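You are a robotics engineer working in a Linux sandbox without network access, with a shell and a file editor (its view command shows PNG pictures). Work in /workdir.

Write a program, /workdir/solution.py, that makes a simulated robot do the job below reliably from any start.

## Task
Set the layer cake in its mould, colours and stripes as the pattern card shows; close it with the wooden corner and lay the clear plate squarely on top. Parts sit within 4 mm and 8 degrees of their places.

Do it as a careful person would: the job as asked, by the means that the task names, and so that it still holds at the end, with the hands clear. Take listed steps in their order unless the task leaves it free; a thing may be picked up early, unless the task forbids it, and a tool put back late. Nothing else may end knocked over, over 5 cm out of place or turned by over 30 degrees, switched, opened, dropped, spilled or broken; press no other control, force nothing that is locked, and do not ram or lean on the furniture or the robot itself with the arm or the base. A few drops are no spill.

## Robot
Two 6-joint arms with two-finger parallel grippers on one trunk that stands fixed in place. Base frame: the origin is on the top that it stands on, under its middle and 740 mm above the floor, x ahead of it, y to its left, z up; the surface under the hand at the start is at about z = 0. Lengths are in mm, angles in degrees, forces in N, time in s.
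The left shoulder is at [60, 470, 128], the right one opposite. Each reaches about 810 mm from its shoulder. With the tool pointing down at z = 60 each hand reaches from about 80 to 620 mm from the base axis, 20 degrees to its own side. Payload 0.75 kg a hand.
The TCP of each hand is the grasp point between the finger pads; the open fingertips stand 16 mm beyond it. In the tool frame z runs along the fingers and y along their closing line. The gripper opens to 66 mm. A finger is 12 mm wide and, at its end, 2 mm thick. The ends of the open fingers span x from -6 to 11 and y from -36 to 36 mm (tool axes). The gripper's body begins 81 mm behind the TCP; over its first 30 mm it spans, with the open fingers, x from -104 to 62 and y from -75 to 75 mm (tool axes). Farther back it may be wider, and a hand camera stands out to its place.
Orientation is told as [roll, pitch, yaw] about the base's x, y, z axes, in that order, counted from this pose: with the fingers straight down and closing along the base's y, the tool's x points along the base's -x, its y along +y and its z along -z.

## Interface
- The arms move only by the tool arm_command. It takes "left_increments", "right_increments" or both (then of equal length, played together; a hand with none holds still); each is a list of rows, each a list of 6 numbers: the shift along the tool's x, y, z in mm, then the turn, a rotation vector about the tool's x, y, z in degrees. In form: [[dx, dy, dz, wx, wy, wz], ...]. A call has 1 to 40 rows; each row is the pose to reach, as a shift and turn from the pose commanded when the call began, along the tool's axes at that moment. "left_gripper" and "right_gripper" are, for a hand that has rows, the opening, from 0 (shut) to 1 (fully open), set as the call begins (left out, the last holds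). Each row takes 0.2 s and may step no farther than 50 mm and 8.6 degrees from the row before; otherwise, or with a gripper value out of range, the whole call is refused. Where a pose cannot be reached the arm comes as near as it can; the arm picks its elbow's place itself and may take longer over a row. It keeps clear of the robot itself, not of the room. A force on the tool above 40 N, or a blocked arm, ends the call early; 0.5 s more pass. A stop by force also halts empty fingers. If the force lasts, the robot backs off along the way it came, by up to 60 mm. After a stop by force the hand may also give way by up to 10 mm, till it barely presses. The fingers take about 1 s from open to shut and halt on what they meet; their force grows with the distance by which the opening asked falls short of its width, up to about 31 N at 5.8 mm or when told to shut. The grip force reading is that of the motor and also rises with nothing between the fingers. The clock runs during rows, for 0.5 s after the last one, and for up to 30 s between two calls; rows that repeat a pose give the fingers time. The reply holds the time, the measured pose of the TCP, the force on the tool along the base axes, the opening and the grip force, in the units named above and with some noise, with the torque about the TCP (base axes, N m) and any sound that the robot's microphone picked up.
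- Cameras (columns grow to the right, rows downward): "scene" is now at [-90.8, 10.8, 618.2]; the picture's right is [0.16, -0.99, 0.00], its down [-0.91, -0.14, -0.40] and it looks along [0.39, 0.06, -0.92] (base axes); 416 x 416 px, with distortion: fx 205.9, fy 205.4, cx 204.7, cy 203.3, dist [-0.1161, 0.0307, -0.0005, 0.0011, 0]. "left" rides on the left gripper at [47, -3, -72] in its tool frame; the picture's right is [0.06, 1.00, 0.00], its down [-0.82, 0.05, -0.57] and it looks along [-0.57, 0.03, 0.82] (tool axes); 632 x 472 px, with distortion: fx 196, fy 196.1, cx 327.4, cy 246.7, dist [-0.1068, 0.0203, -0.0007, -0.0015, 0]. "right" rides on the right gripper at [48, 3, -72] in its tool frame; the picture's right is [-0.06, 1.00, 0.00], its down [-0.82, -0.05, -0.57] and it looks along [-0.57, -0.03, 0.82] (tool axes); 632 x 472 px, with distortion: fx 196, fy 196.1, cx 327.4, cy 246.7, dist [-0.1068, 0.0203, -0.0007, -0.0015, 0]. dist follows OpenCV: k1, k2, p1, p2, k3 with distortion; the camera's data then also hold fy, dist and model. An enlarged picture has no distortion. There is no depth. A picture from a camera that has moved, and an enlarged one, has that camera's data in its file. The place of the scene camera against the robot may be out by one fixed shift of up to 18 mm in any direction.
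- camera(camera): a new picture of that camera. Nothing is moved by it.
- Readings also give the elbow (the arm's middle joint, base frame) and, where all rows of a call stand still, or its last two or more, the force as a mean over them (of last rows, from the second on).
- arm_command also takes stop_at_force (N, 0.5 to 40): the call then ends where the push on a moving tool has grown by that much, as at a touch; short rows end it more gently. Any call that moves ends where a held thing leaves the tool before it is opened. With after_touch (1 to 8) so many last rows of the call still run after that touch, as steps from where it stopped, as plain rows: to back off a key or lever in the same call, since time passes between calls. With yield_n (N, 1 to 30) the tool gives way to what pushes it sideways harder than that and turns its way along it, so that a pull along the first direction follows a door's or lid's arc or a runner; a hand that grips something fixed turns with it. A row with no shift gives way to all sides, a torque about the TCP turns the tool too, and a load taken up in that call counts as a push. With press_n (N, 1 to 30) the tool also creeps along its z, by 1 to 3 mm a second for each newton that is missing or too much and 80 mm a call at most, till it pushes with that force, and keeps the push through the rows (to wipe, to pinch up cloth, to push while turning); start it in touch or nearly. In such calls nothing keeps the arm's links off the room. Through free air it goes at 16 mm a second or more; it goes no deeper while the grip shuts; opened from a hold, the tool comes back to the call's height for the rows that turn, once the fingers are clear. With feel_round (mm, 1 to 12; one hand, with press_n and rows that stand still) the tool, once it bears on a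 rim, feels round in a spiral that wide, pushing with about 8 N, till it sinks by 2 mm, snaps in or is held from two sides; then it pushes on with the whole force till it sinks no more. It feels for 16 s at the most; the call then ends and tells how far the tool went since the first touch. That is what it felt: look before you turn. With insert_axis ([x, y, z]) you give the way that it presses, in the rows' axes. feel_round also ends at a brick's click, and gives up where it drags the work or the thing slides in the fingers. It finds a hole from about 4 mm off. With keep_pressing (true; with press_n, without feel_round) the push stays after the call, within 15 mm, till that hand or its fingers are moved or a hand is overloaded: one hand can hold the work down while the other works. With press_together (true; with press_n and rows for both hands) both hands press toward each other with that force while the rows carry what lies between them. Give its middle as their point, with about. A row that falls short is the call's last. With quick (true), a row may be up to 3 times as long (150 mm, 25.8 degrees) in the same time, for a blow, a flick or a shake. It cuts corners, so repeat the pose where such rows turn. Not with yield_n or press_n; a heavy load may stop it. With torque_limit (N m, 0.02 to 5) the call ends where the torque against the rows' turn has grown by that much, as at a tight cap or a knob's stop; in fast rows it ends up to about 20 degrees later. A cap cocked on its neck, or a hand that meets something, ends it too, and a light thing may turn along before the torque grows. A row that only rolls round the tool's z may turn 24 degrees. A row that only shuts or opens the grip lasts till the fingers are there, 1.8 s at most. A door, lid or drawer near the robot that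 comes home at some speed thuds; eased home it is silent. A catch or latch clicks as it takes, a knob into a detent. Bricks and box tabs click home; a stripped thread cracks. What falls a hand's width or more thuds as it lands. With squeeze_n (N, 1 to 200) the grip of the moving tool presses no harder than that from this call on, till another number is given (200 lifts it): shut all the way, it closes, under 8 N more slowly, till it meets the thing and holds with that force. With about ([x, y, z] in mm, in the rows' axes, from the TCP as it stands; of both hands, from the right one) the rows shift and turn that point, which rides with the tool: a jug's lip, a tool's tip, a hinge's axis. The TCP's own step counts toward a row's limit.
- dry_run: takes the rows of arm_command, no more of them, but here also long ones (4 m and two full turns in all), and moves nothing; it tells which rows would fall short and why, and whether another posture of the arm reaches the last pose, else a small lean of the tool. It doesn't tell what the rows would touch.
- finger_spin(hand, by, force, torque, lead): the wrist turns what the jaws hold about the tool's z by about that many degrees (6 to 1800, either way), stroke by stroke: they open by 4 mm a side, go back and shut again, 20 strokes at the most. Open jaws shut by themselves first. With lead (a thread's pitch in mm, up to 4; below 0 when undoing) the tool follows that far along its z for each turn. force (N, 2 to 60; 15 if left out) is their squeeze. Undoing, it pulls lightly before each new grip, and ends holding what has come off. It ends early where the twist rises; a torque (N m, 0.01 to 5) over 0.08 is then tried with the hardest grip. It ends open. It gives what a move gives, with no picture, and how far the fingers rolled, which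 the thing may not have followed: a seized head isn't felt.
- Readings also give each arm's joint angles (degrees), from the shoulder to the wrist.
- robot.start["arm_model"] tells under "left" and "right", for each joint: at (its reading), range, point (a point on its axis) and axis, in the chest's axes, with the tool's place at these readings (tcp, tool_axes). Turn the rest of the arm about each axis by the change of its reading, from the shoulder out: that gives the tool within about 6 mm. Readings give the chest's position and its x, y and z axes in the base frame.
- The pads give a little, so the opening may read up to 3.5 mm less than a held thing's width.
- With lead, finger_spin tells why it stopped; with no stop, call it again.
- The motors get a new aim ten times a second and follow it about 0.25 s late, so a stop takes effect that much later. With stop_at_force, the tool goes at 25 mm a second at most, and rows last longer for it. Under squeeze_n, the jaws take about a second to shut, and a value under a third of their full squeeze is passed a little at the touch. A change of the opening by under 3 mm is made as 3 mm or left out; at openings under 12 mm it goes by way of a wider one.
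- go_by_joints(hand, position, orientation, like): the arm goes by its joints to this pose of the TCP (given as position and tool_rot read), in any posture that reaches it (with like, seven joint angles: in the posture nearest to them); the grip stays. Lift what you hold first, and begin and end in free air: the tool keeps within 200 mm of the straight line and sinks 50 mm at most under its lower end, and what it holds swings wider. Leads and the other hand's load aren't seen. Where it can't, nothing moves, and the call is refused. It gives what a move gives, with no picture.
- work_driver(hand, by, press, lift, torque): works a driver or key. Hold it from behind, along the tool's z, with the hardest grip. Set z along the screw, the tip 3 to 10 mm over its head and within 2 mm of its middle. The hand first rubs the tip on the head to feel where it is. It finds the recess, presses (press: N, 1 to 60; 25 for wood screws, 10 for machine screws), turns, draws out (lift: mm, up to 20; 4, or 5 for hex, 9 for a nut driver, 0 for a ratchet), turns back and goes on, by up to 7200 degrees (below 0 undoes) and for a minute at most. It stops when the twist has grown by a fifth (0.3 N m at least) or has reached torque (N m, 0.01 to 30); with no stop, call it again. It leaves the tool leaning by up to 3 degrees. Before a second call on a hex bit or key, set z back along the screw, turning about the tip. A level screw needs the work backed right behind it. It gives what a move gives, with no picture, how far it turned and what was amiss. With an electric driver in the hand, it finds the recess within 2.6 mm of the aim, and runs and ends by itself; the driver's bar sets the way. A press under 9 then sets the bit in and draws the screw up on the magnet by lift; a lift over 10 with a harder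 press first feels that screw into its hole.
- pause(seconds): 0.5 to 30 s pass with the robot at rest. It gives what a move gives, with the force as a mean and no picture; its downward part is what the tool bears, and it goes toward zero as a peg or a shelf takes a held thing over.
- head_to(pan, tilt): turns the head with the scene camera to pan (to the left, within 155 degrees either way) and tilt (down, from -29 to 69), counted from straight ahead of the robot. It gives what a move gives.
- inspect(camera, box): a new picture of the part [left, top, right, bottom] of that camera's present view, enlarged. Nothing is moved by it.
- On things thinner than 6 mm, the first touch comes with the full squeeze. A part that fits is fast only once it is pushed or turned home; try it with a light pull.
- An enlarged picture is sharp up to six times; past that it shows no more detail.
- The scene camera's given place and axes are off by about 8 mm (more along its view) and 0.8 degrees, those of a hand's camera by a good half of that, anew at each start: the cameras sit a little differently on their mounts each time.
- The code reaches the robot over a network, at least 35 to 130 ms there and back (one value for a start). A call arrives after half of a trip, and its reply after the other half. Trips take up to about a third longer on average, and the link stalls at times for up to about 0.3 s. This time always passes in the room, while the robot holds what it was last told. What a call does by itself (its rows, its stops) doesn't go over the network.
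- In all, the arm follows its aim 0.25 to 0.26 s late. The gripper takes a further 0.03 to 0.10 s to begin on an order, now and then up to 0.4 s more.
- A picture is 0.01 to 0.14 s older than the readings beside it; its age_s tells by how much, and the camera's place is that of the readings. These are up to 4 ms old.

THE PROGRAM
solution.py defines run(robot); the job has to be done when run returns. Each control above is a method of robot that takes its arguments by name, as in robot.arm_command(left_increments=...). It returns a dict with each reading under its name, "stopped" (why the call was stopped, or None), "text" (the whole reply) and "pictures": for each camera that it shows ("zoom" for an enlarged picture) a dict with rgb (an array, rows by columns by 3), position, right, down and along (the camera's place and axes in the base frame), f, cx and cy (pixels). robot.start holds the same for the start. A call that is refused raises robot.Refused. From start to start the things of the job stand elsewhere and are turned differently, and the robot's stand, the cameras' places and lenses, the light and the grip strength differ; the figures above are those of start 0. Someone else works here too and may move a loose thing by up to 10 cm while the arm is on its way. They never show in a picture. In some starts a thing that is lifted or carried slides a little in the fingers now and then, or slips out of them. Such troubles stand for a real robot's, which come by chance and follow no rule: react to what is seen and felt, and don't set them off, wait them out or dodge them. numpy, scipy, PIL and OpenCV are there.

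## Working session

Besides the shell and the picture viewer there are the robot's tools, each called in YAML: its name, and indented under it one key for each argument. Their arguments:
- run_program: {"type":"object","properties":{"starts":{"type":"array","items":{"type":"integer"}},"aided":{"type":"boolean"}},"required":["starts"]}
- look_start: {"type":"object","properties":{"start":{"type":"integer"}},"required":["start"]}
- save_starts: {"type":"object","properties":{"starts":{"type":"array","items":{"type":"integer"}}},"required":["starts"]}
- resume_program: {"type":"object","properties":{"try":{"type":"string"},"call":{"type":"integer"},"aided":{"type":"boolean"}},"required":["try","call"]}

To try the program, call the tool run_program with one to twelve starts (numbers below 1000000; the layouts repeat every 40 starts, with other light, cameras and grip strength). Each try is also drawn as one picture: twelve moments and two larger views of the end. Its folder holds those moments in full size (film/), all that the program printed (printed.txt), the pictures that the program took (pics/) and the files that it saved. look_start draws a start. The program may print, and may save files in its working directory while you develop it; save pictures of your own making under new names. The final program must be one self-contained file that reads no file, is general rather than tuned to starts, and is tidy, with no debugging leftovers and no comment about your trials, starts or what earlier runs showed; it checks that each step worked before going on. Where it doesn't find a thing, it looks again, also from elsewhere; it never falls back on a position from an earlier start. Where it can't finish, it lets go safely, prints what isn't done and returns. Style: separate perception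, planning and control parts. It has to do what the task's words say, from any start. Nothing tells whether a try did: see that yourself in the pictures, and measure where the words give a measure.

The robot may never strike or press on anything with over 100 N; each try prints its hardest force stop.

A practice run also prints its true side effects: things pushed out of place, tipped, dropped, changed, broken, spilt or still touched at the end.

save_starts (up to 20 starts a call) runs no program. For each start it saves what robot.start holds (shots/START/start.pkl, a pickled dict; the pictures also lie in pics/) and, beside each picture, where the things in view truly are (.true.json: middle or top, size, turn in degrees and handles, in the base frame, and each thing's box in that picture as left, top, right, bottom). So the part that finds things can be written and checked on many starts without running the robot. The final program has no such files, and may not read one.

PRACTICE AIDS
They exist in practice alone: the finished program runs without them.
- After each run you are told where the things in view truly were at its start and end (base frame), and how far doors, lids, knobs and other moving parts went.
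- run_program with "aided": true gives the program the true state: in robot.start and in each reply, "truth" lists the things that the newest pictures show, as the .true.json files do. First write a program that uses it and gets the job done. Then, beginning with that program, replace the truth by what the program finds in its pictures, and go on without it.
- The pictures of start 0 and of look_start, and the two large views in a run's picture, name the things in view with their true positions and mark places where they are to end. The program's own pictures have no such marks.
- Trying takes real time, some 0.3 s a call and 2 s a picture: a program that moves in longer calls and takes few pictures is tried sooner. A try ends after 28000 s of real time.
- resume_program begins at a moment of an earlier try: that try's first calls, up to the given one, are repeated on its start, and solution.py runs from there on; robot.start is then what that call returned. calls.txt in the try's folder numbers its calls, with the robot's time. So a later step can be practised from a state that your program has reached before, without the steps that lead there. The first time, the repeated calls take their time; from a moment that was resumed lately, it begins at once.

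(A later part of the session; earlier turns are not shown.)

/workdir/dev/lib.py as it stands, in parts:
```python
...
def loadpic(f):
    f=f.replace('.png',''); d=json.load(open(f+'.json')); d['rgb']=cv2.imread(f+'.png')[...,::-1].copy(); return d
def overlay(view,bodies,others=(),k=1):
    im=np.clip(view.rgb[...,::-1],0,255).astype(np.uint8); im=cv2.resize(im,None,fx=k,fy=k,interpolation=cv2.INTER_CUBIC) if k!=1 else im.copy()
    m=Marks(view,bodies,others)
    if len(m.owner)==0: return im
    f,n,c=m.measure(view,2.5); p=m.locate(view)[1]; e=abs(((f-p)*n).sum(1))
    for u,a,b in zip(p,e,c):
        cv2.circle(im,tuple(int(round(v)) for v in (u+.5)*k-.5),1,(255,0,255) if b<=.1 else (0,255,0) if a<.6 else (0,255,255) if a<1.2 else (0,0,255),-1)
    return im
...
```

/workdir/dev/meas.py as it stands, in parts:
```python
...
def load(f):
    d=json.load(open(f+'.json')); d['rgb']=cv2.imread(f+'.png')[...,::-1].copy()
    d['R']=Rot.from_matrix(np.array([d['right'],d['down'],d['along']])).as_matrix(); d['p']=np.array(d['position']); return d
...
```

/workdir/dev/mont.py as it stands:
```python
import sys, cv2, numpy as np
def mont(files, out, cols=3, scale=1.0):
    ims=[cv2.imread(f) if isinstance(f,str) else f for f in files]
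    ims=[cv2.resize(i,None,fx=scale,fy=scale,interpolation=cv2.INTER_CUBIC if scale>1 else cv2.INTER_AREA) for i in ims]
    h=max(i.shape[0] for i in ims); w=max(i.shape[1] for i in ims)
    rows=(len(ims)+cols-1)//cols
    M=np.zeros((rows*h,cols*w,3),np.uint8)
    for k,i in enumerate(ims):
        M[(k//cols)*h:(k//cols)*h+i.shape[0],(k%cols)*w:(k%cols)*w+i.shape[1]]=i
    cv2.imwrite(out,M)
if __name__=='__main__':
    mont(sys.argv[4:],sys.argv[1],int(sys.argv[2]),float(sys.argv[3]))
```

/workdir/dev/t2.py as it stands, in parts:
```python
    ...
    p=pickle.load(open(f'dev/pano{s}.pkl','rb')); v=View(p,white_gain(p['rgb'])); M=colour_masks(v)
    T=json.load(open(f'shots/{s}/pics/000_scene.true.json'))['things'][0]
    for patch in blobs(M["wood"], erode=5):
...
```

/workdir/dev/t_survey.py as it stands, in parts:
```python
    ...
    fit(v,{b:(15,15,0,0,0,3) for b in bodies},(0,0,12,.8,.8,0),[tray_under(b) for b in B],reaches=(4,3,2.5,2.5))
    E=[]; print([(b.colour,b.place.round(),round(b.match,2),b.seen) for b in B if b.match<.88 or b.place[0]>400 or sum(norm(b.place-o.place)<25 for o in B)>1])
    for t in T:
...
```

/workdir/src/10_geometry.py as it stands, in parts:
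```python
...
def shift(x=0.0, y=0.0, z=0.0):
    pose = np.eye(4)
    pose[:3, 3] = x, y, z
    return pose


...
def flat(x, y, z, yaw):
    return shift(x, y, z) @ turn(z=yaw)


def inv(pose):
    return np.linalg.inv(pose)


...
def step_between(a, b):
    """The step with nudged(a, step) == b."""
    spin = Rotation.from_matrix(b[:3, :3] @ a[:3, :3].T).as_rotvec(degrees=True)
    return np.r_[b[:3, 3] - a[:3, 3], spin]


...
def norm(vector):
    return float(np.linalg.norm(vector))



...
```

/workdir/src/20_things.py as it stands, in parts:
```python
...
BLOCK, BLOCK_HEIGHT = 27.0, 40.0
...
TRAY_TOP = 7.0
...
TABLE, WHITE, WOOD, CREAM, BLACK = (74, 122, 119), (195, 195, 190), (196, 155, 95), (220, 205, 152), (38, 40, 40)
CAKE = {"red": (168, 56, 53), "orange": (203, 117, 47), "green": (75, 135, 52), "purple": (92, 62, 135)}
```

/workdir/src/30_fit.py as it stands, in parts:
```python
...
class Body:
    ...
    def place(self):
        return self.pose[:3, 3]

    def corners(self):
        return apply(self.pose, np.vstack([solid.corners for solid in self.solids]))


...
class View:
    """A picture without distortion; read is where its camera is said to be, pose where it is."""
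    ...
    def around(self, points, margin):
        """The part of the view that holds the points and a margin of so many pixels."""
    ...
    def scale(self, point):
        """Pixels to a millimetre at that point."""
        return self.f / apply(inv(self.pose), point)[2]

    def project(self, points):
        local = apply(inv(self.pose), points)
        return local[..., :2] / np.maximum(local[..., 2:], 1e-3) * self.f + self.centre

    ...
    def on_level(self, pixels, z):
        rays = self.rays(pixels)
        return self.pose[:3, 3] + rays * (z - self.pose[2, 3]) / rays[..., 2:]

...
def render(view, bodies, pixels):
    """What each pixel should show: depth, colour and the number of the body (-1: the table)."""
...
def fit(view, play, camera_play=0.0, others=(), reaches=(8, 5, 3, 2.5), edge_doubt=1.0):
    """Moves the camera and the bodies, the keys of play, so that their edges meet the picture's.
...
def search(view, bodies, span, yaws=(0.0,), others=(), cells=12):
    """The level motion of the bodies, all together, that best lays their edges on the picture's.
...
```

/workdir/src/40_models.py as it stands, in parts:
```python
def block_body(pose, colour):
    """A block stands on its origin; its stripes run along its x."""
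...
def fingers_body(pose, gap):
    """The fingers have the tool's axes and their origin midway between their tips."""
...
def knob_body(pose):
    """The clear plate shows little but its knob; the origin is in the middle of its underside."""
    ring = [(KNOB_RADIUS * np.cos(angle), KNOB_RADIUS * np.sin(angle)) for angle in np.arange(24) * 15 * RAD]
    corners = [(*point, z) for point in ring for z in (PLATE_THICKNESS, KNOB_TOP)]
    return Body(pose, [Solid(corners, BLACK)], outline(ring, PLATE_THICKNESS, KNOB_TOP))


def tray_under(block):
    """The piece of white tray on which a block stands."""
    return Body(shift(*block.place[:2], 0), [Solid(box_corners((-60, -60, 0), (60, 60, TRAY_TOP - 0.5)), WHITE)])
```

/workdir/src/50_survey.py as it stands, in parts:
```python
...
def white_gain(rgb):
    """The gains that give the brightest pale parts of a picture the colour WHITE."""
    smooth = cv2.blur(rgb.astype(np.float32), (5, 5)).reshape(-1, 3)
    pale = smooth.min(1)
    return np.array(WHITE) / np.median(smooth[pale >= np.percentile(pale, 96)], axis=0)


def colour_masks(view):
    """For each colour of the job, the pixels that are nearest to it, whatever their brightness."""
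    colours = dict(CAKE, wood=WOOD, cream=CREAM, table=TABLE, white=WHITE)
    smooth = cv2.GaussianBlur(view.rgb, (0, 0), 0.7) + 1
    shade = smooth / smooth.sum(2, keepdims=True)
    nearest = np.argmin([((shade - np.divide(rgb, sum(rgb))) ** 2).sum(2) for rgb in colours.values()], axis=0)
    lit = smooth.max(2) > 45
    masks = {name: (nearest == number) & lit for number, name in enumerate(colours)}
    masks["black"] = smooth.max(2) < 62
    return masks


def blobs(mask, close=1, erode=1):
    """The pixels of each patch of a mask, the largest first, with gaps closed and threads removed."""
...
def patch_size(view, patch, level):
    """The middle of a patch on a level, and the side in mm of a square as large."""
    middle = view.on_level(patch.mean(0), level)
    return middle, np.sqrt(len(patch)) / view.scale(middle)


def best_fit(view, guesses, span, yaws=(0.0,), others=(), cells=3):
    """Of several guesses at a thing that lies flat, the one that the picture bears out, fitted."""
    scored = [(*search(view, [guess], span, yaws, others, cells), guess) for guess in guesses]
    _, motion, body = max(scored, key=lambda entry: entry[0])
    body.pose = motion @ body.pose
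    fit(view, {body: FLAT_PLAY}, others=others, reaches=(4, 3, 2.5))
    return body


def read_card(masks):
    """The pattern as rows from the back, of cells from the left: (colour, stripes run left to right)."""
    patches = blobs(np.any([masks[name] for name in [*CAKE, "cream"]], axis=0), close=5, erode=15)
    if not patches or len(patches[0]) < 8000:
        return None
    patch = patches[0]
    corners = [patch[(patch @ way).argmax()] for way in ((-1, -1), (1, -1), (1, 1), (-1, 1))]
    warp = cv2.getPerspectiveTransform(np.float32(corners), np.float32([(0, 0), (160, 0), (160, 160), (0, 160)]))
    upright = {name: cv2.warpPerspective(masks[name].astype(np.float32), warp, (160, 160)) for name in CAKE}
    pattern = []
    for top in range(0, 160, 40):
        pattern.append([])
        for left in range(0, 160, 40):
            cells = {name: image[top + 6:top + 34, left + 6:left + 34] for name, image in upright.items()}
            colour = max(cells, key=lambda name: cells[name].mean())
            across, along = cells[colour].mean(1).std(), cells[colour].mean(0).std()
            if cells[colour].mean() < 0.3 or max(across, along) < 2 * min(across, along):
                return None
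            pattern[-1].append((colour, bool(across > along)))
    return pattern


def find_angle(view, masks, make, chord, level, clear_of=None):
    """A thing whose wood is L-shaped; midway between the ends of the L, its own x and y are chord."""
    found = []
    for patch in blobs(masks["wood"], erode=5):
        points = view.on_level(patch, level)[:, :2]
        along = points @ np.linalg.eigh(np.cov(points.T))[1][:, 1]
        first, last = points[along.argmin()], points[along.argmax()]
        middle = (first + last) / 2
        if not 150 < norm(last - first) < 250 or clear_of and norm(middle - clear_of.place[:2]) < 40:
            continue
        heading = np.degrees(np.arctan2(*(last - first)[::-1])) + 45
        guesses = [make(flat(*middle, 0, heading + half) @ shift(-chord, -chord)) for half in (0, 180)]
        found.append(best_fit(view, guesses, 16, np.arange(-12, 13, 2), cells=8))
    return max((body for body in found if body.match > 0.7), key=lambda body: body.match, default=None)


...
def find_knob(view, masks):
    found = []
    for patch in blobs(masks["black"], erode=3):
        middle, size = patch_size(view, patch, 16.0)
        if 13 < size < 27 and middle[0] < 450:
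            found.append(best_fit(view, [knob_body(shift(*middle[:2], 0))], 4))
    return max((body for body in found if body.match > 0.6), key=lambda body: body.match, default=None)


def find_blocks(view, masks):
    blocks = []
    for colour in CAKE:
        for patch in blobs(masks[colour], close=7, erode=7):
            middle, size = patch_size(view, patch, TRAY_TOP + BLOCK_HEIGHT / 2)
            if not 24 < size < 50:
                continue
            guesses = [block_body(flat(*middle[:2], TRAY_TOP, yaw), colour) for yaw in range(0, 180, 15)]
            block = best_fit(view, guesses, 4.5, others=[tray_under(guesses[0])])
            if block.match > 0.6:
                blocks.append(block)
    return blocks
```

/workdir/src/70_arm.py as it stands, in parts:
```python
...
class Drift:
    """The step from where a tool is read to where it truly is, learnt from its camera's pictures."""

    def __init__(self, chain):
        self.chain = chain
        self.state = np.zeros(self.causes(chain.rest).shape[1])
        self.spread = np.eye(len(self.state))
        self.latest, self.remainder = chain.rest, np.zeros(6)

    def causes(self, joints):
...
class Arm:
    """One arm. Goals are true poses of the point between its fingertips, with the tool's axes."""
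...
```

View /workdir/view/a.png

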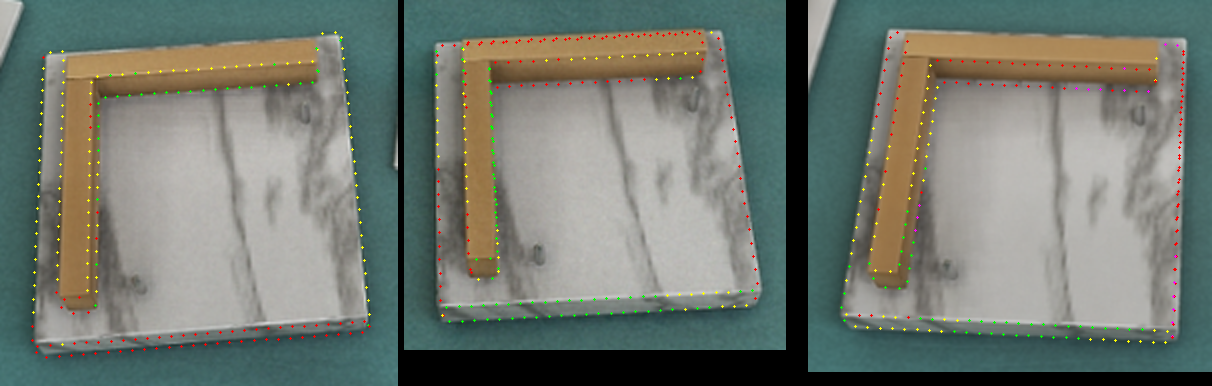

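```bash
cd /workdir && python - <<'E'
s=open('src/50_survey.py').read()
a=s.index('def best_fit'); b=s.index('def read_card')
s=s[:a]+'''def fit_alone(view, body, others=()):
    """Fits a thing that lies flat, in a view whose distance from it is a little uncertain."""
    level = body.place[2]
    fit(view, {body: (5, 5, 6, 0, 0, 5)}, others=others, reaches=(4, 3, 2.5))
    body.pose[:3, 3] = view.on_level(view.project(body.place), level)
    return body


def stamp(view, mask, block, span):
    """Shifts a block by up to span to where its coloured layers best cover the mask; tells how well."""
    part = view.around(block.corners(), 3)
    pixels = np.mgrid[:part.size[1], :part.size[0]][::-1].reshape(2, -1).T
    _, colour, owner = render(part, [block], pixels)
    coloured = (owner == 0) & (np.abs(colour / colour.sum(1, keepdims=True) - np.divide(CREAM, sum(CREAM))).max(1) > 0.01)
    wider = view.around(block.corners(), 3 + span * view.scale(block.place))
    left, top = np.rint(view.centre - wider.centre).astype(int)
    scores = cv2.matchTemplate(mask[top:top + wider.size[1], left:left + wider.size[0]].astype(np.float32),
                               coloured.reshape(part.size[::-1]).astype(np.float32), cv2.TM_CCOEFF_NORMED)
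    _, score, _, offset = cv2.minMaxLoc(scores)
    block.pose[:3, 3] = view.on_level(view.project(block.place) + offset - (wider.centre - part.centre), block.place[2])
    return score


'''+s[b:]
s=s.replace('''        found.append(best_fit(view, guesses, 16, np.arange(-12, 13, 2), cells=8))
''','''        for guess in guesses:
            guess.pose = search(view, [guess], 16, np.arange(-12, 13, 2), cells=8)[1] @ guess.pose
            found.append(fit_alone(view, guess))
''')
s=s.replace('best_fit(view, [knob_body(shift(*middle[:2], 0))], 4)','fit_alone(view, knob_body(shift(*middle[:2], 0)))')
a=s.index('def find_blocks')
s=s[:a]+'''def find_blocks(view, masks):
    found = []
    for colour in CAKE:
        for patch in blobs(masks[colour], close=7, erode=7):
            middle, size = patch_size(view, patch, TRAY_TOP + BLOCK_HEIGHT / 2)
            if 22 < size < 50:
                guesses = [block_body(flat(*middle[:2], TRAY_TOP, yaw), colour) for yaw in range(0, 180, 10)]
                found.append(max(((stamp(view, masks[colour], guess, 8), guess) for guess in guesses),
                                 key=lambda entry: entry[0]))
    blocks = []
    for score, block in sorted(found, key=lambda entry: -entry[0]):
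        block.score = score
        if score > 0.3 and all(norm(block.place - other.place) > 20 for other in blocks):
            blocks.append(fit_alone(view, block, [tray_under(block)]))
    return blocks
'''
open('src/50_survey.py','w').write(s)
E
sed -i 's/round(b.match,2),b.seen) for b in B if b.match<.88/round(b.match,2),b.seen,round(b.score,2)) for b in B if b.match<.88 or b.score<.7/' dev/t_survey.py;python dev/t_survey.py | sed 's/array//g'
```

```text
6 2.6 p-g|o-p| o|r-r|g- g-r|r-o| p|o-g|p- [(([152.,  68.,   0.]), 6, 0.98), (([  23., -207.,    0.]), 21, 0.99), (([ 35., 267.,   0.]), 0, 1.0)] 34 [0.12 0.12 0.14 0.16]
[('green', ([272., 434.,   7.]), 0.84, 19, 0.74), ('purple', ([287., 377.,   7.]), 0.62, 53, 0.73), ('red', ([ 287., -141.,    7.]), 1.0, 41, 0.7), ('orange', ([ 351., -266.,    7.]), 1.0, 16, 0.7), ('red', ([ 286., -203.,    7.]), 1.0, 19, 0.69), ('red', ([258., 234.,   7.]), 0.98, 48, 0.68), ('purple', ([ 285., -266.,    7.]), 1.0, 32, 0.65), ('red', ([ 284., -329.,    7.]), 0.88, 16, 0.64), ('green', ([ 784., -157.,    7.]), 0.46, 41, 0.46), ('green', ([ 471., -209.,    7.]), 0.33, 21, 0.44), ('orange', ([ 659., -130.,    7.]), 0.0, 23, 0.43), ('orange', ([661., -69.,   7.]), 0.48, 44, 0.42), ('green', ([ 464., -187.,    7.]), 0.36, 14, 0.42), ('green', ([ 785., -225.,    7.]), 0.42, 33, 0.42), ('orange', ([ 559., -270.,    7.]), 1.0, 5, 0.4), ('purple', ([ 779., -314.,    7.]), 0.29, 42, 0.4), ('orange', ([ 555., -293.,    7.]), 0.33, 9, 0.38), ('purple', ([ 488., -275.,    7.]), 0.4, 15, 0.37), ('purple', ([469., -52.,   7.]), 0.16, 19, 0.37), ('purple', ([ 747., -374.,    7.]), 0.29, 14, 0.37), ('purple', ([475., -93.,   7.]), 0.33, 21, 0.37), ('orange', ([ 541., -266.,    7.]), 0.42, 12, 0.36), ('orange', ([ 491., -128.,    7.]), 0.39, 33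, 0.35), ('green', ([568., -79.,   7.]), 0.31, 13, 0.33), ('green', ([ 615., -288.,    7.]), 0.3, 10, 0.32), ('orange', ([ 666., -111.,    7.]), 0.44, 9, 0.31)]
  cam [ 0.    0.    3.52 -0.09  0.11  0.  ] mould [-13.86  11.52 -89.78] blocks [-13.53  12.61   1.66] [0.76 1.08 6.37] [0.   0.16 0.29 0.29]
7 2.3 p-g|o-p| o|r-r|g- g-r|r-o| p|o-g|p- [(([176.,  72.,   0.]), 4, 0.98), (([  21., -177.,    0.]), -1, 0.97), (([ 74., 243.,   0.]), 0, 1.0)] 35 [0.1  0.12 0.15 0.21]
[('red', ([ 598., -471.,    7.]), 0.29, 14, 0.64), ('orange', ([ 593., -142.,    7.]), 0.65, 34, 0.45), ('orange', ([ 595., -215.,    7.]), 0.53, 15, 0.41), ('green', ([ 696., -241.,    7.]), 0.35, 26, 0.41), ('purple', ([ 419., -160.,    7.]), 0.26, 27, 0.4), ('purple', ([ 425., -136.,    7.]), 0.36, 14, 0.4), ('green', ([ 422., -256.,    7.]), 0.28, 25, 0.39), ('purple', ([ 430., -340.,    7.]), 0.36, 11, 0.39), ('purple', ([ 699., -396.,    7.]), 0.29, 7, 0.38), ('green', ([ 701., -311.,    7.]), 0.33, 40, 0.35), ('green', ([ 507., -176.,    7.]), 0.15, 13, 0.34), ('purple', ([ 680., -466.,    7.]), 0.1, 20, 0.34), ('green', ([ 554., -367.,    7.]), 0.17, 12, 0.33), ('orange', ([ 599., -170.,    7.]), 0.5, 10, 0.32), ('orange', ([ 410., -187.,    7.]), 0.29, 24, 0.31), ('purple', ([ 388., -302.,    7.]), 0.27, 22, 0.31), ('green', ([ 471., -146.,    7.]), 0.14, 14, 0.3), ('green', ([ 599., -411.,    7.]), 0.2, 10, 0.3), ('orange', ([ 461., -229.,    7.]), 0.18, 39, 0.3)]
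  cam [0.   0.   9.02 0.1  0.16 0.  ] mould [-5.24 11.68 89.46] blocks [-5.45 11.22 -0.77] [1.1  0.44 0.51] [0.1  0.14 0.15 0.17]
8 2.5 p-g|o-p| o|r-r|g- g-r|r-o| p|o-g|p- [(([221.,  28.,   0.]), 3, 1.0), (([  38., -240.,    0.]), 16, 0.98), (([ 64., 263.,   0.]), 0, 1.0)] 34 [0.16 0.17 0.21 0.21]
[('green', ([335., 409.,   7.]), 0.87, 23, 0.76), ('purple', ([ 226., -310.,    7.]), 1.0, 29, 0.69), ('red', ([ 217., -185.,    7.]), 1.0, 40, 0.69), ('purple', ([270., 420.,   7.]), 0.97, 33, 0.69), ('purple', ([260., 357.,   7.]), 1.0, 32, 0.68), ('red', ([240., 233.,   7.]), 1.0, 34, 0.68), ('purple', ([325., 347.,   7.]), 0.95, 22, 0.67), ('red', ([ 222., -247.,    7.]), 1.0, 32, 0.66), ('green', ([ 745., -159.,    7.]), 0.38, 42, 0.44), ('orange', ([616., -72.,   7.]), 0.43, 46, 0.43), ('orange', ([ 616., -136.,    7.]), 0.0, 20, 0.43), ('green', ([ 451., -221.,    7.]), 0.1, 20, 0.41), ('green', ([ 744., -227.,    7.]), 0.31, 35, 0.41), ('orange', ([ 510., -272.,    7.]), 0.31, 16, 0.41), ('purple', ([ 756., -319.,    7.]), 0.25, 51, 0.4), ('orange', ([ 529., -302.,    7.]), 0.4, 10, 0.4), ('green', ([ 435., -197.,    7.]), 0.45, 11, 0.4), ('purple', ([424., -78.,   7.]), 0.25, 20, 0.38), ('orange', ([ 530., -281.,    7.]), 1.0, 2, 0.38), ('purple', ([ 425., -120.,    7.]), 0.2, 25, 0.37), ('purple', ([431., -98.,   7.]), 0.33, 6, 0.37), ('orange', ([ 617., -112.,    7.]), 0.55, 11, 0.36), ('purple', ([ 735., -386.,    7.]), 0.21, 19, 0.35), ('orange', ([ 453., -164.,    7.]), 0.38, 16, 0.35), ('purple', ([ 460., -283.,    7.]), 0.36, 14, 0.33), ('green', ([ 589., -297.,    7.]), 0.2, 10, 0.32)]
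  cam [ 0.    0.   -3.24 -0.01 -0.01 -0.  ] mould [ -3.66 -15.76  89.43] blocks [ -2.64 -16.21  -1.22] [2.61 0.51 1.67] [0.  0.1 0.2 0.2]
9 2.5 p-g|o-p| o|r-r|g- g-r|r-o| p|o-g|p- [(([265., -24.,   0.]), 3, 1.0), (([  20., -211.,    0.]), 1, 1.0), (([109., 173.,   0.]), 0, 1.0)] 32 [0.14 0.17 0.19 0.2 ]
[('purple', ([ 268., -371.,    7.]), 0.72, 53, 0.83), ('orange', ([ 686., -210.,    7.]), 0.41, 34, 0.43), ('green', ([ 829., -321.,    7.]), 0.28, 53, 0.42), ('orange', ([ 594., -431.,    7.]), 0.33, 15, 0.41), ('purple', ([ 493., -195.,    7.]), 0.47, 15, 0.4), ('orange', ([ 571., -397.,    7.]), 0.31, 16, 0.39), ('orange', ([ 511., -261.,    7.]), 0.29, 14, 0.38), ('purple', ([ 492., -217.,    7.]), 0.21, 14, 0.37), ('purple', ([ 515., -397.,    7.]), 0.25, 24, 0.36), ('orange', ([ 704., -281.,    7.]), 0.46, 24, 0.36), ('green', ([ 590., -218.,    7.]), 0.2, 10, 0.35), ('purple', ([ 824., -471.,    7.]), 0.3, 10, 0.34), ('green', ([ 548., -208.,    7.]), 0.18, 11, 0.33), ('green', ([ 658., -435.,    7.]), 0.23, 13, 0.33), ('green', ([ 801., -384.,    7.]), 0.31, 13, 0.33), ('purple', ([ 474., -374.,    7.]), 0.36, 14, 0.31), ('purple', ([ 816., -544.,    7.]), 0.12, 17, 0.3)]
  cam [  0.     0.   -11.78  -0.08  -0.37  -0.  ] mould [ 12.53  -3.92 -89.85] blocks [12.47 -4.74 -0.16] [0.36 0.7  0.68] [0.12 0.18 0.2  0.21]
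10 2.4 p-g|o-p| o|r-r|g- g-r|r-o| p|o-g|p- [(([202.,  61.,   0.]), -3, 0.98), (([  24., -224.,    0.]), -7, 0.96), (([ 71., 239.,   0.]), 0, 1.0)] 33 [0.19 0.24 0.24 0.25]
[('green', ([ 787., -197.,    7.]), 0.28, 40, 0.44), ('green', ([ 775., -136.,    7.]), 0.45, 22, 0.44), ('purple', ([ 801., -291.,    7.]), 0.21, 53, 0.44), ('purple', ([ 450., -111.,    7.]), 0.25, 12, 0.43), ('orange', ([635., -47.,   7.]), 0.34, 41, 0.42), ('green', ([ 463., -184.,    7.]), 0.46, 13, 0.42), ('orange', ([ 646., -111.,    7.]), 0.31, 45, 0.41), ('orange', ([ 567., -282.,    7.]), 0.43, 7, 0.4), ('green', ([ 466., -204.,    7.]), 0.36, 22, 0.4), ('purple', ([440., -47.,   7.]), 0.55, 53, 0.38), ('purple', ([ 818., -362.,    7.]), 0.17, 53, 0.36), ('orange', ([ 566., -262.,    7.]), 0.3, 10, 0.36), ('orange', ([ 470., -128.,    7.]), 0.18, 11, 0.36), ('purple', ([444., -85.,   7.]), 0.27, 30, 0.35), ('orange', ([ 549., -278.,    7.]), 0.25, 8, 0.34), ('purple', ([ 493., -260.,    7.]), 0.33, 12, 0.33), ('green', ([ 782., -158.,    7.]), 0.48, 23, 0.3)]
  cam [  0.     0.   -13.02   0.3   -0.32  -0.  ] mould [  6.09  -4.49 -89.55] blocks [ 7.13 -5.21  0.05] [2.16 0.86 1.18] [0.17 0.18 0.21 0.25]
11 2.5 p-g|o-p| o|r-r|g- g-r|r-o| p|o-g|p- [(([160.,  60.,   0.]), 1, 0.98), (([   4., -206.,    0.]), -6, 0.98), (([ 88., 285.,   0.]), 0, 1.0)] 32 [0.15 0.19 0.2  0.26]
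[('orange', ([ 516., -335.,    7.]), 0.27, 11, 0.45), ('orange', ([ 672., -146.,    7.]), 0.83, 23, 0.45), ('green', ([ 780., -259.,    7.]), 0.5, 48, 0.43), ('orange', ([ 510., -360.,    7.]), 0.4, 20, 0.42), ('purple', ([ 468., -147.,    7.]), 0.25, 28, 0.41), ('purple', ([ 477., -106.,    7.]), 0.14, 22, 0.4), ('purple', ([ 738., -412.,    7.]), 0.4, 30, 0.38), ('orange', ([ 667., -216.,    7.]), 0.5, 42, 0.37), ('green', ([ 764., -325.,    7.]), 0.45, 53, 0.37), ('purple', ([ 473., -126.,    7.]), 0.5, 8, 0.36), ('purple', ([ 444., -330.,    7.]), 0.22, 18, 0.36), ('orange', ([ 471., -212.,    7.]), 0.41, 27, 0.36), ('purple', ([ 697., -472.,    7.]), 0.22, 18, 0.35), ('orange', ([ 658., -173.,    7.]), 0.33, 9, 0.31), ('purple', ([ 405., -285.,    7.]), 0.18, 22, 0.31), ('green', ([ 534., -140.,    7.]), 0.33, 12, 0.3)]
  cam [  0.     0.   -10.29  -0.2   -0.3    0.  ] mould [-5.84 -0.92 89.59] blocks [-4.83 -1.52 -1.08] [2.21 0.63 1.  ] [0.14 0.18 0.22 0.22]
```

```bash
cd /workdir && python - <<'E'
s=open('src/50_survey.py').read()
s=s.replace("lit = smooth.max(2) > 45","lit = smooth.max(2) > 25")
s=s.replace('''        block.score = score
        if score > 0.3 and all(norm(block.place - other.place) > 20 for other in blocks):
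            blocks.append(fit_alone(view, block, [tray_under(block)]))
''','''        block.score = score
        if score > 0.53 and all(norm(block.place - other.place) > 20 for other in blocks):
            if fit_alone(view, block, [tray_under(block)]).match > 0.5:
                blocks.append(block)
''')
s=s.replace("if 22 < size < 50:","if 22 < size < 50 and middle[0] < 540:")
open('src/50_survey.py','w').write(s)
E
sed -i 's/ or b.score<.7//' dev/t_survey.py;python dev/t_survey.py | sed 's/array//g' | cut -c1-250
```

```text
6 2.8 p-g|o-p| o|r-r|g- g-r|r-o| p|o-g|p- [(([152.,  68.,   0.]), 6, 0.98), (([  23., -207.,    0.]), 21, 0.99), (([ 35., 267.,   0.]), 0, 1.0)] 16 [0.6  0.76 0.84 0.87]
[('green', ([273., 433.,   7.]), 0.84, 19, 0.74), ('purple', ([287., 375.,   7.]), 0.6, 55, 0.73), ('red', ([ 286., -331.,    7.]), 0.88, 16, 0.64)]
  cam [ 0.    0.    3.3  -0.22  0.04  0.  ] mould [-13.16  10.24 -89.74] blocks [-12.72  11.04   1.67] [0.53 1.02 6.36] [0.6  0.84 0.88 0.9 ]
7 2.3 p-g|o-p| o|r-r|g- g-r|r-o| p|o-g|p- [(([176.,  72.,   0.]), 4, 0.98), (([  21., -177.,    0.]), -1, 0.97), (([ 74., 243.,   0.]), 0, 1.0)] 16 [0.97 0.97 1.   1.  ]
[]
  cam [ 0.    0.    8.48 -0.08 -0.03 -0.  ] mould [-3.13  9.82 89.51] blocks [-3.22  9.05 -0.71] [0.69 0.35 0.51] [0.91 0.96 0.97 0.97]
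8 2.1 p-g|o-p| o|r-r|g- g-r|r-o| p|o-g|p- [(([221.,  28.,   0.]), 3, 1.0), (([  38., -240.,    0.]), 16, 0.98), (([ 64., 263.,   0.]), 0, 1.0)] 16 [0.86 0.95 0.95 0.96]
[('green', ([334., 409.,   7.]), 0.87, 23, 0.76)]
  cam [ 0.    0.   -2.39  0.01  0.12  0.  ] mould [ -4.96 -15.5   89.41] blocks [ -3.97 -15.91  -1.23] [2.67 0.51 1.64] [0.87 0.95 0.95 0.97]
9 2.0 p-g|o-p| o|r-r|g- g-r|r-o| p|o-g|p- [(([265., -24.,   0.]), 3, 1.0), (([  20., -211.,    0.]), 1, 1.0), (([109., 173.,   0.]), 0, 1.0)] 16 [0.78 0.95 0.97 0.98]
[('purple', ([ 266., -369.,    7.]), 0.76, 54, 0.83)]
  cam [  0.     0.   -10.71   0.06  -0.22  -0.  ] mould [ 11.13  -2.54 -89.9 ] blocks [11.07 -3.04 -0.18] [0.35 0.64 0.69] [0.76 0.95 0.96 0.97]
10 2.8 p-g|o-p| o|r-r|g- g-r|r-o| p|o-g|p- [(([202.,  61.,   0.]), -3, 0.98), (([  24., -224.,    0.]), -7, 0.96), (([ 71., 239.,   0.]), 0, 1.0)] 16 [0.91 0.92 0.94 0.95]
[]
  cam [  0.     0.   -11.33   0.47   0.1   -0.  ] mould [  1.79  -2.8  -89.62] blocks [ 2.29 -3.31  0.  ] [1.74 0.69 1.12] [0.95 0.95 0.96 0.97]
11 2.6 p-g|o-p| o|r-r|g- g-r|r-o| p|o-g|p- [(([160.,  60.,   0.]), 1, 0.98), (([   4., -206.,    0.]), -6, 0.98), (([ 88., 285.,   0.]), 0, 1.0)] 16 [0.87 0.95 0.95 0.95]
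[]
  cam [ 0.    0.   -9.61 -0.18 -0.14  0.  ] mould [-7.45 -0.68 89.57] blocks [-6.62 -1.3  -1.08] [2.21 0.54 1.  ] [0.92 0.95 0.95 0.95]
```

```bash
cd /workdir && cat > dev/t_fing.py <<'E'
exec(open('/workdir/dev/lib.py').read())
ims=[]
for s in (6,7,8,9,10,11):
    st=pickle.load(open(f'shots/{s}/start.pkl','rb'))
    class R: start=st
    fs=sorted(glob.glob(f'runs/010_start{s}/pics/*_zoom.png'))[6:]
    for i,side in enumerate(('left','right')):
        a=Arm(R,side); o=[]
        for f,g in zip(fs[4*i:4*i+4],(66,45,27,12)):
            p=loadpic(f); v=View(p); T=v.pose@inv(a.mount); best=None
            for dx in (-3,3,9):
              for dy in (-6,0,6):
                b=fingers_body(T@shift(dx,dy,16),g); fit(v,{b:[5,5,5,.5,.5,.5]},reaches=(14,8,5,3,2.5))
                if best is None or b.match*b.seen>best.match*best.seen: best=b
            e=step_between(np.eye(4),inv(T)@best.pose); o.append(np.r_[e[:3],best.match].round(1))
            if s==6 and i==0: ims.append(overlay(v,[best]))
        print(s,side,*o,e[3:])
mont(ims,'view/a.png',2,1)
E
python dev/t_fing.py
```

```text
6 left [ 0.3 -3.8  8.3  0.9] [ 0.2 -3.8  8.4  0.9] [ 0.1 -3.8  8.7  1. ] [-0.4 -3.9  9.7  1. ] [ 0.03 -0.43 -0.12]
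6 right [ 5.1 -4.5 20.6  0.8] [ 5.1 -4.5 20.6  0.9] [ 5.1 -4.5 20.6  1. ] [ 5.  -4.4 20.6  1. ] [ 0.19  0.02 -0.15]
7 left [ 8.5 -5.7 20.3  0.9] [ 8.5 -5.7 20.3  0.9] [ 8.4 -5.7 20.4  1. ] [ 8.2 -5.8 21.   1. ] [ 0.26  0.06 -0.05]
7 right [ 1.7 -6.1 13.2  1. ] [ 1.6 -6.1 13.3  1. ] [ 1.5 -6.1 13.4  1. ] [ 1.2 -6.1 14.   1. ] [0.02 0.   0.03]
8 left [ 4.9  2.5 14.   0.9] [ 4.9  2.5 14.1  0.9] [ 4.8  2.5 14.3  0.9] [ 4.6  2.5 14.8  1. ] [ 0.22 -0.04 -0.08]
8 right [ 2.4  3.7 23.6  1. ] [ 2.3  3.7 23.7  1. ] [ 2.2  3.7 24.   1. ] [ 1.9  3.8 24.7  1. ] [ 0.01 -0.01 -0.12]
9 left [-4.  -0.2 14.3  0.9] [-4.1 -0.2 14.4  1. ] [-4.2 -0.2 14.6  1. ] [-4.6 -0.2 15.4  1. ] [-0.04 -0.35 -0.13]
9 right [ 2.4  0.7 17.7  0.9] [ 2.3  0.7 17.8  0.9] [ 2.2  0.7 18.1  1. ] [ 1.7  0.7 19.2  1. ] [-0.08 -0.22 -0.1 ]
10 left [ 0.8  2.6 21.7  0.9] [ 0.7  2.6 21.8  1. ] [ 0.6  2.6 22.1  1. ] [ 0.2  2.6 22.8  1. ] [ 0.23  0.06 -0.12]
10 right [ 1.9 -0.9 16.9  1. ] [ 1.8 -0.9 17.   1. ] [ 1.7 -0.9 17.4  1. ] [ 1.2 -0.9 18.4  1. ] [-0.09 -0.14 -0.04]
11 left [-0.  -1.7 20.6  0.9] [-0.1 -1.7 20.7  1. ] [-0.1 -1.7 20.7  0.9] [-0.2 -1.7 20.9  1. ] [ 0.03 -0.21  0.07]
11 right [-4.3  3.6 19.7  1. ] [-4.4  3.6 19.8  1. ] [-4.5  3.6 20.1  1. ] [-4.8  3.7 20.9  1. ] [-0.23 -0.18  0.15]
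```

View /workdir/view/a.png

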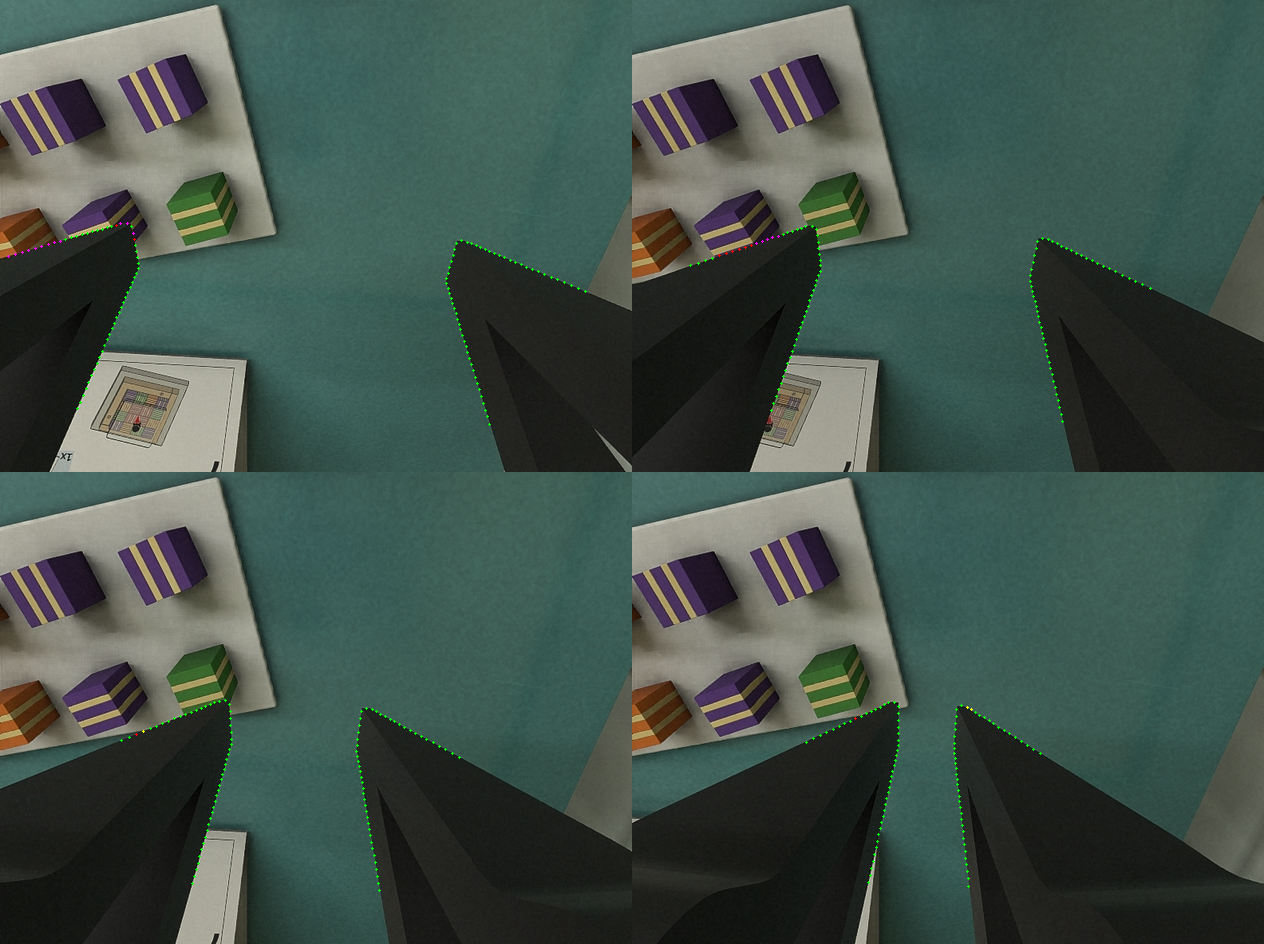

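```bash
cd /workdir && cat >> dev/lib.py <<'E'
def undist(p,k=1):
    K=np.array([[p['f'],0,p['cx']],[0,p['fy'],p['cy']],[0,0,1]]); K2=K.copy(); K2[1,1]=p['f']; K2[:2]*=k
    h,w=p['rgb'].shape[:2]; m=cv2.initUndistortRectifyMap(K,np.array(p['dist']),None,K2,(w*k,h*k),cv2.CV_32FC1)
    return dict(p,rgb=cv2.remap(p['rgb'],*m,cv2.INTER_CUBIC),f=K2[0,0],cx=K2[0,2],cy=K2[1,2])
E
python - <<'E'
exec(open('/workdir/dev/lib.py').read())
o=[]
for s in range(40):
    st=pickle.load(open(f'shots/{s}/start.pkl','rb')); p=undist(st['pictures']['scene'],2); v=View(p,white_gain(p['rgb'])); M=colour_masks(v)
    T=np.array([t['centre'] for t in json.load(open(f'shots/{s}/pics/000_scene.true.json'))['things']])
    for patch in blobs(M['red'],erode=9):
        m,size=patch_size(v,patch,100)
        if size>38 and m[1]<-300: o.append((s,*m[:2].round(),round(size),np.linalg.norm(T[:,:2]-m[:2],axis=1).min().round()))
print(np.array(o).astype(int).tolist())
E
```

```text
[[0, 552, -435, 55, 252], [2, 555, -489, 50, 272], [4, 531, -432, 51, 194], [5, 532, -444, 50, 258], [6, 510, -405, 49, 158], [7, 510, -412, 39, 268], [8, 521, -449, 42, 240], [9, 551, -533, 50, 252], [10, 566, -446, 54, 306], [11, 520, -431, 44, 261], [12, 521, -432, 52, 240], [13, 539, -442, 38, 261], [14, 505, -437, 40, 228], [15, 560, -426, 55, 304], [16, 550, -437, 52, 316], [17, 538, -437, 51, 268], [19, 552, -426, 54, 240], [21, 549, -546, 49, 287], [22, 531, -439, 53, 236], [23, 534, -518, 49, 263], [25, 523, -436, 43, 281], [26, 533, -493, 51, 298], [27, 536, -399, 49, 255], [28, 531, -467, 51, 232], [30, 553, -431, 45, 310], [31, 552, -471, 48, 243], [33, 525, -466, 52, 262], [34, 513, -524, 46, 252], [35, 546, -438, 53, 247], [36, 506, -415, 48, 192], [37, 533, -431, 52, 240], [39, 543, -482, 49, 293]]
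```

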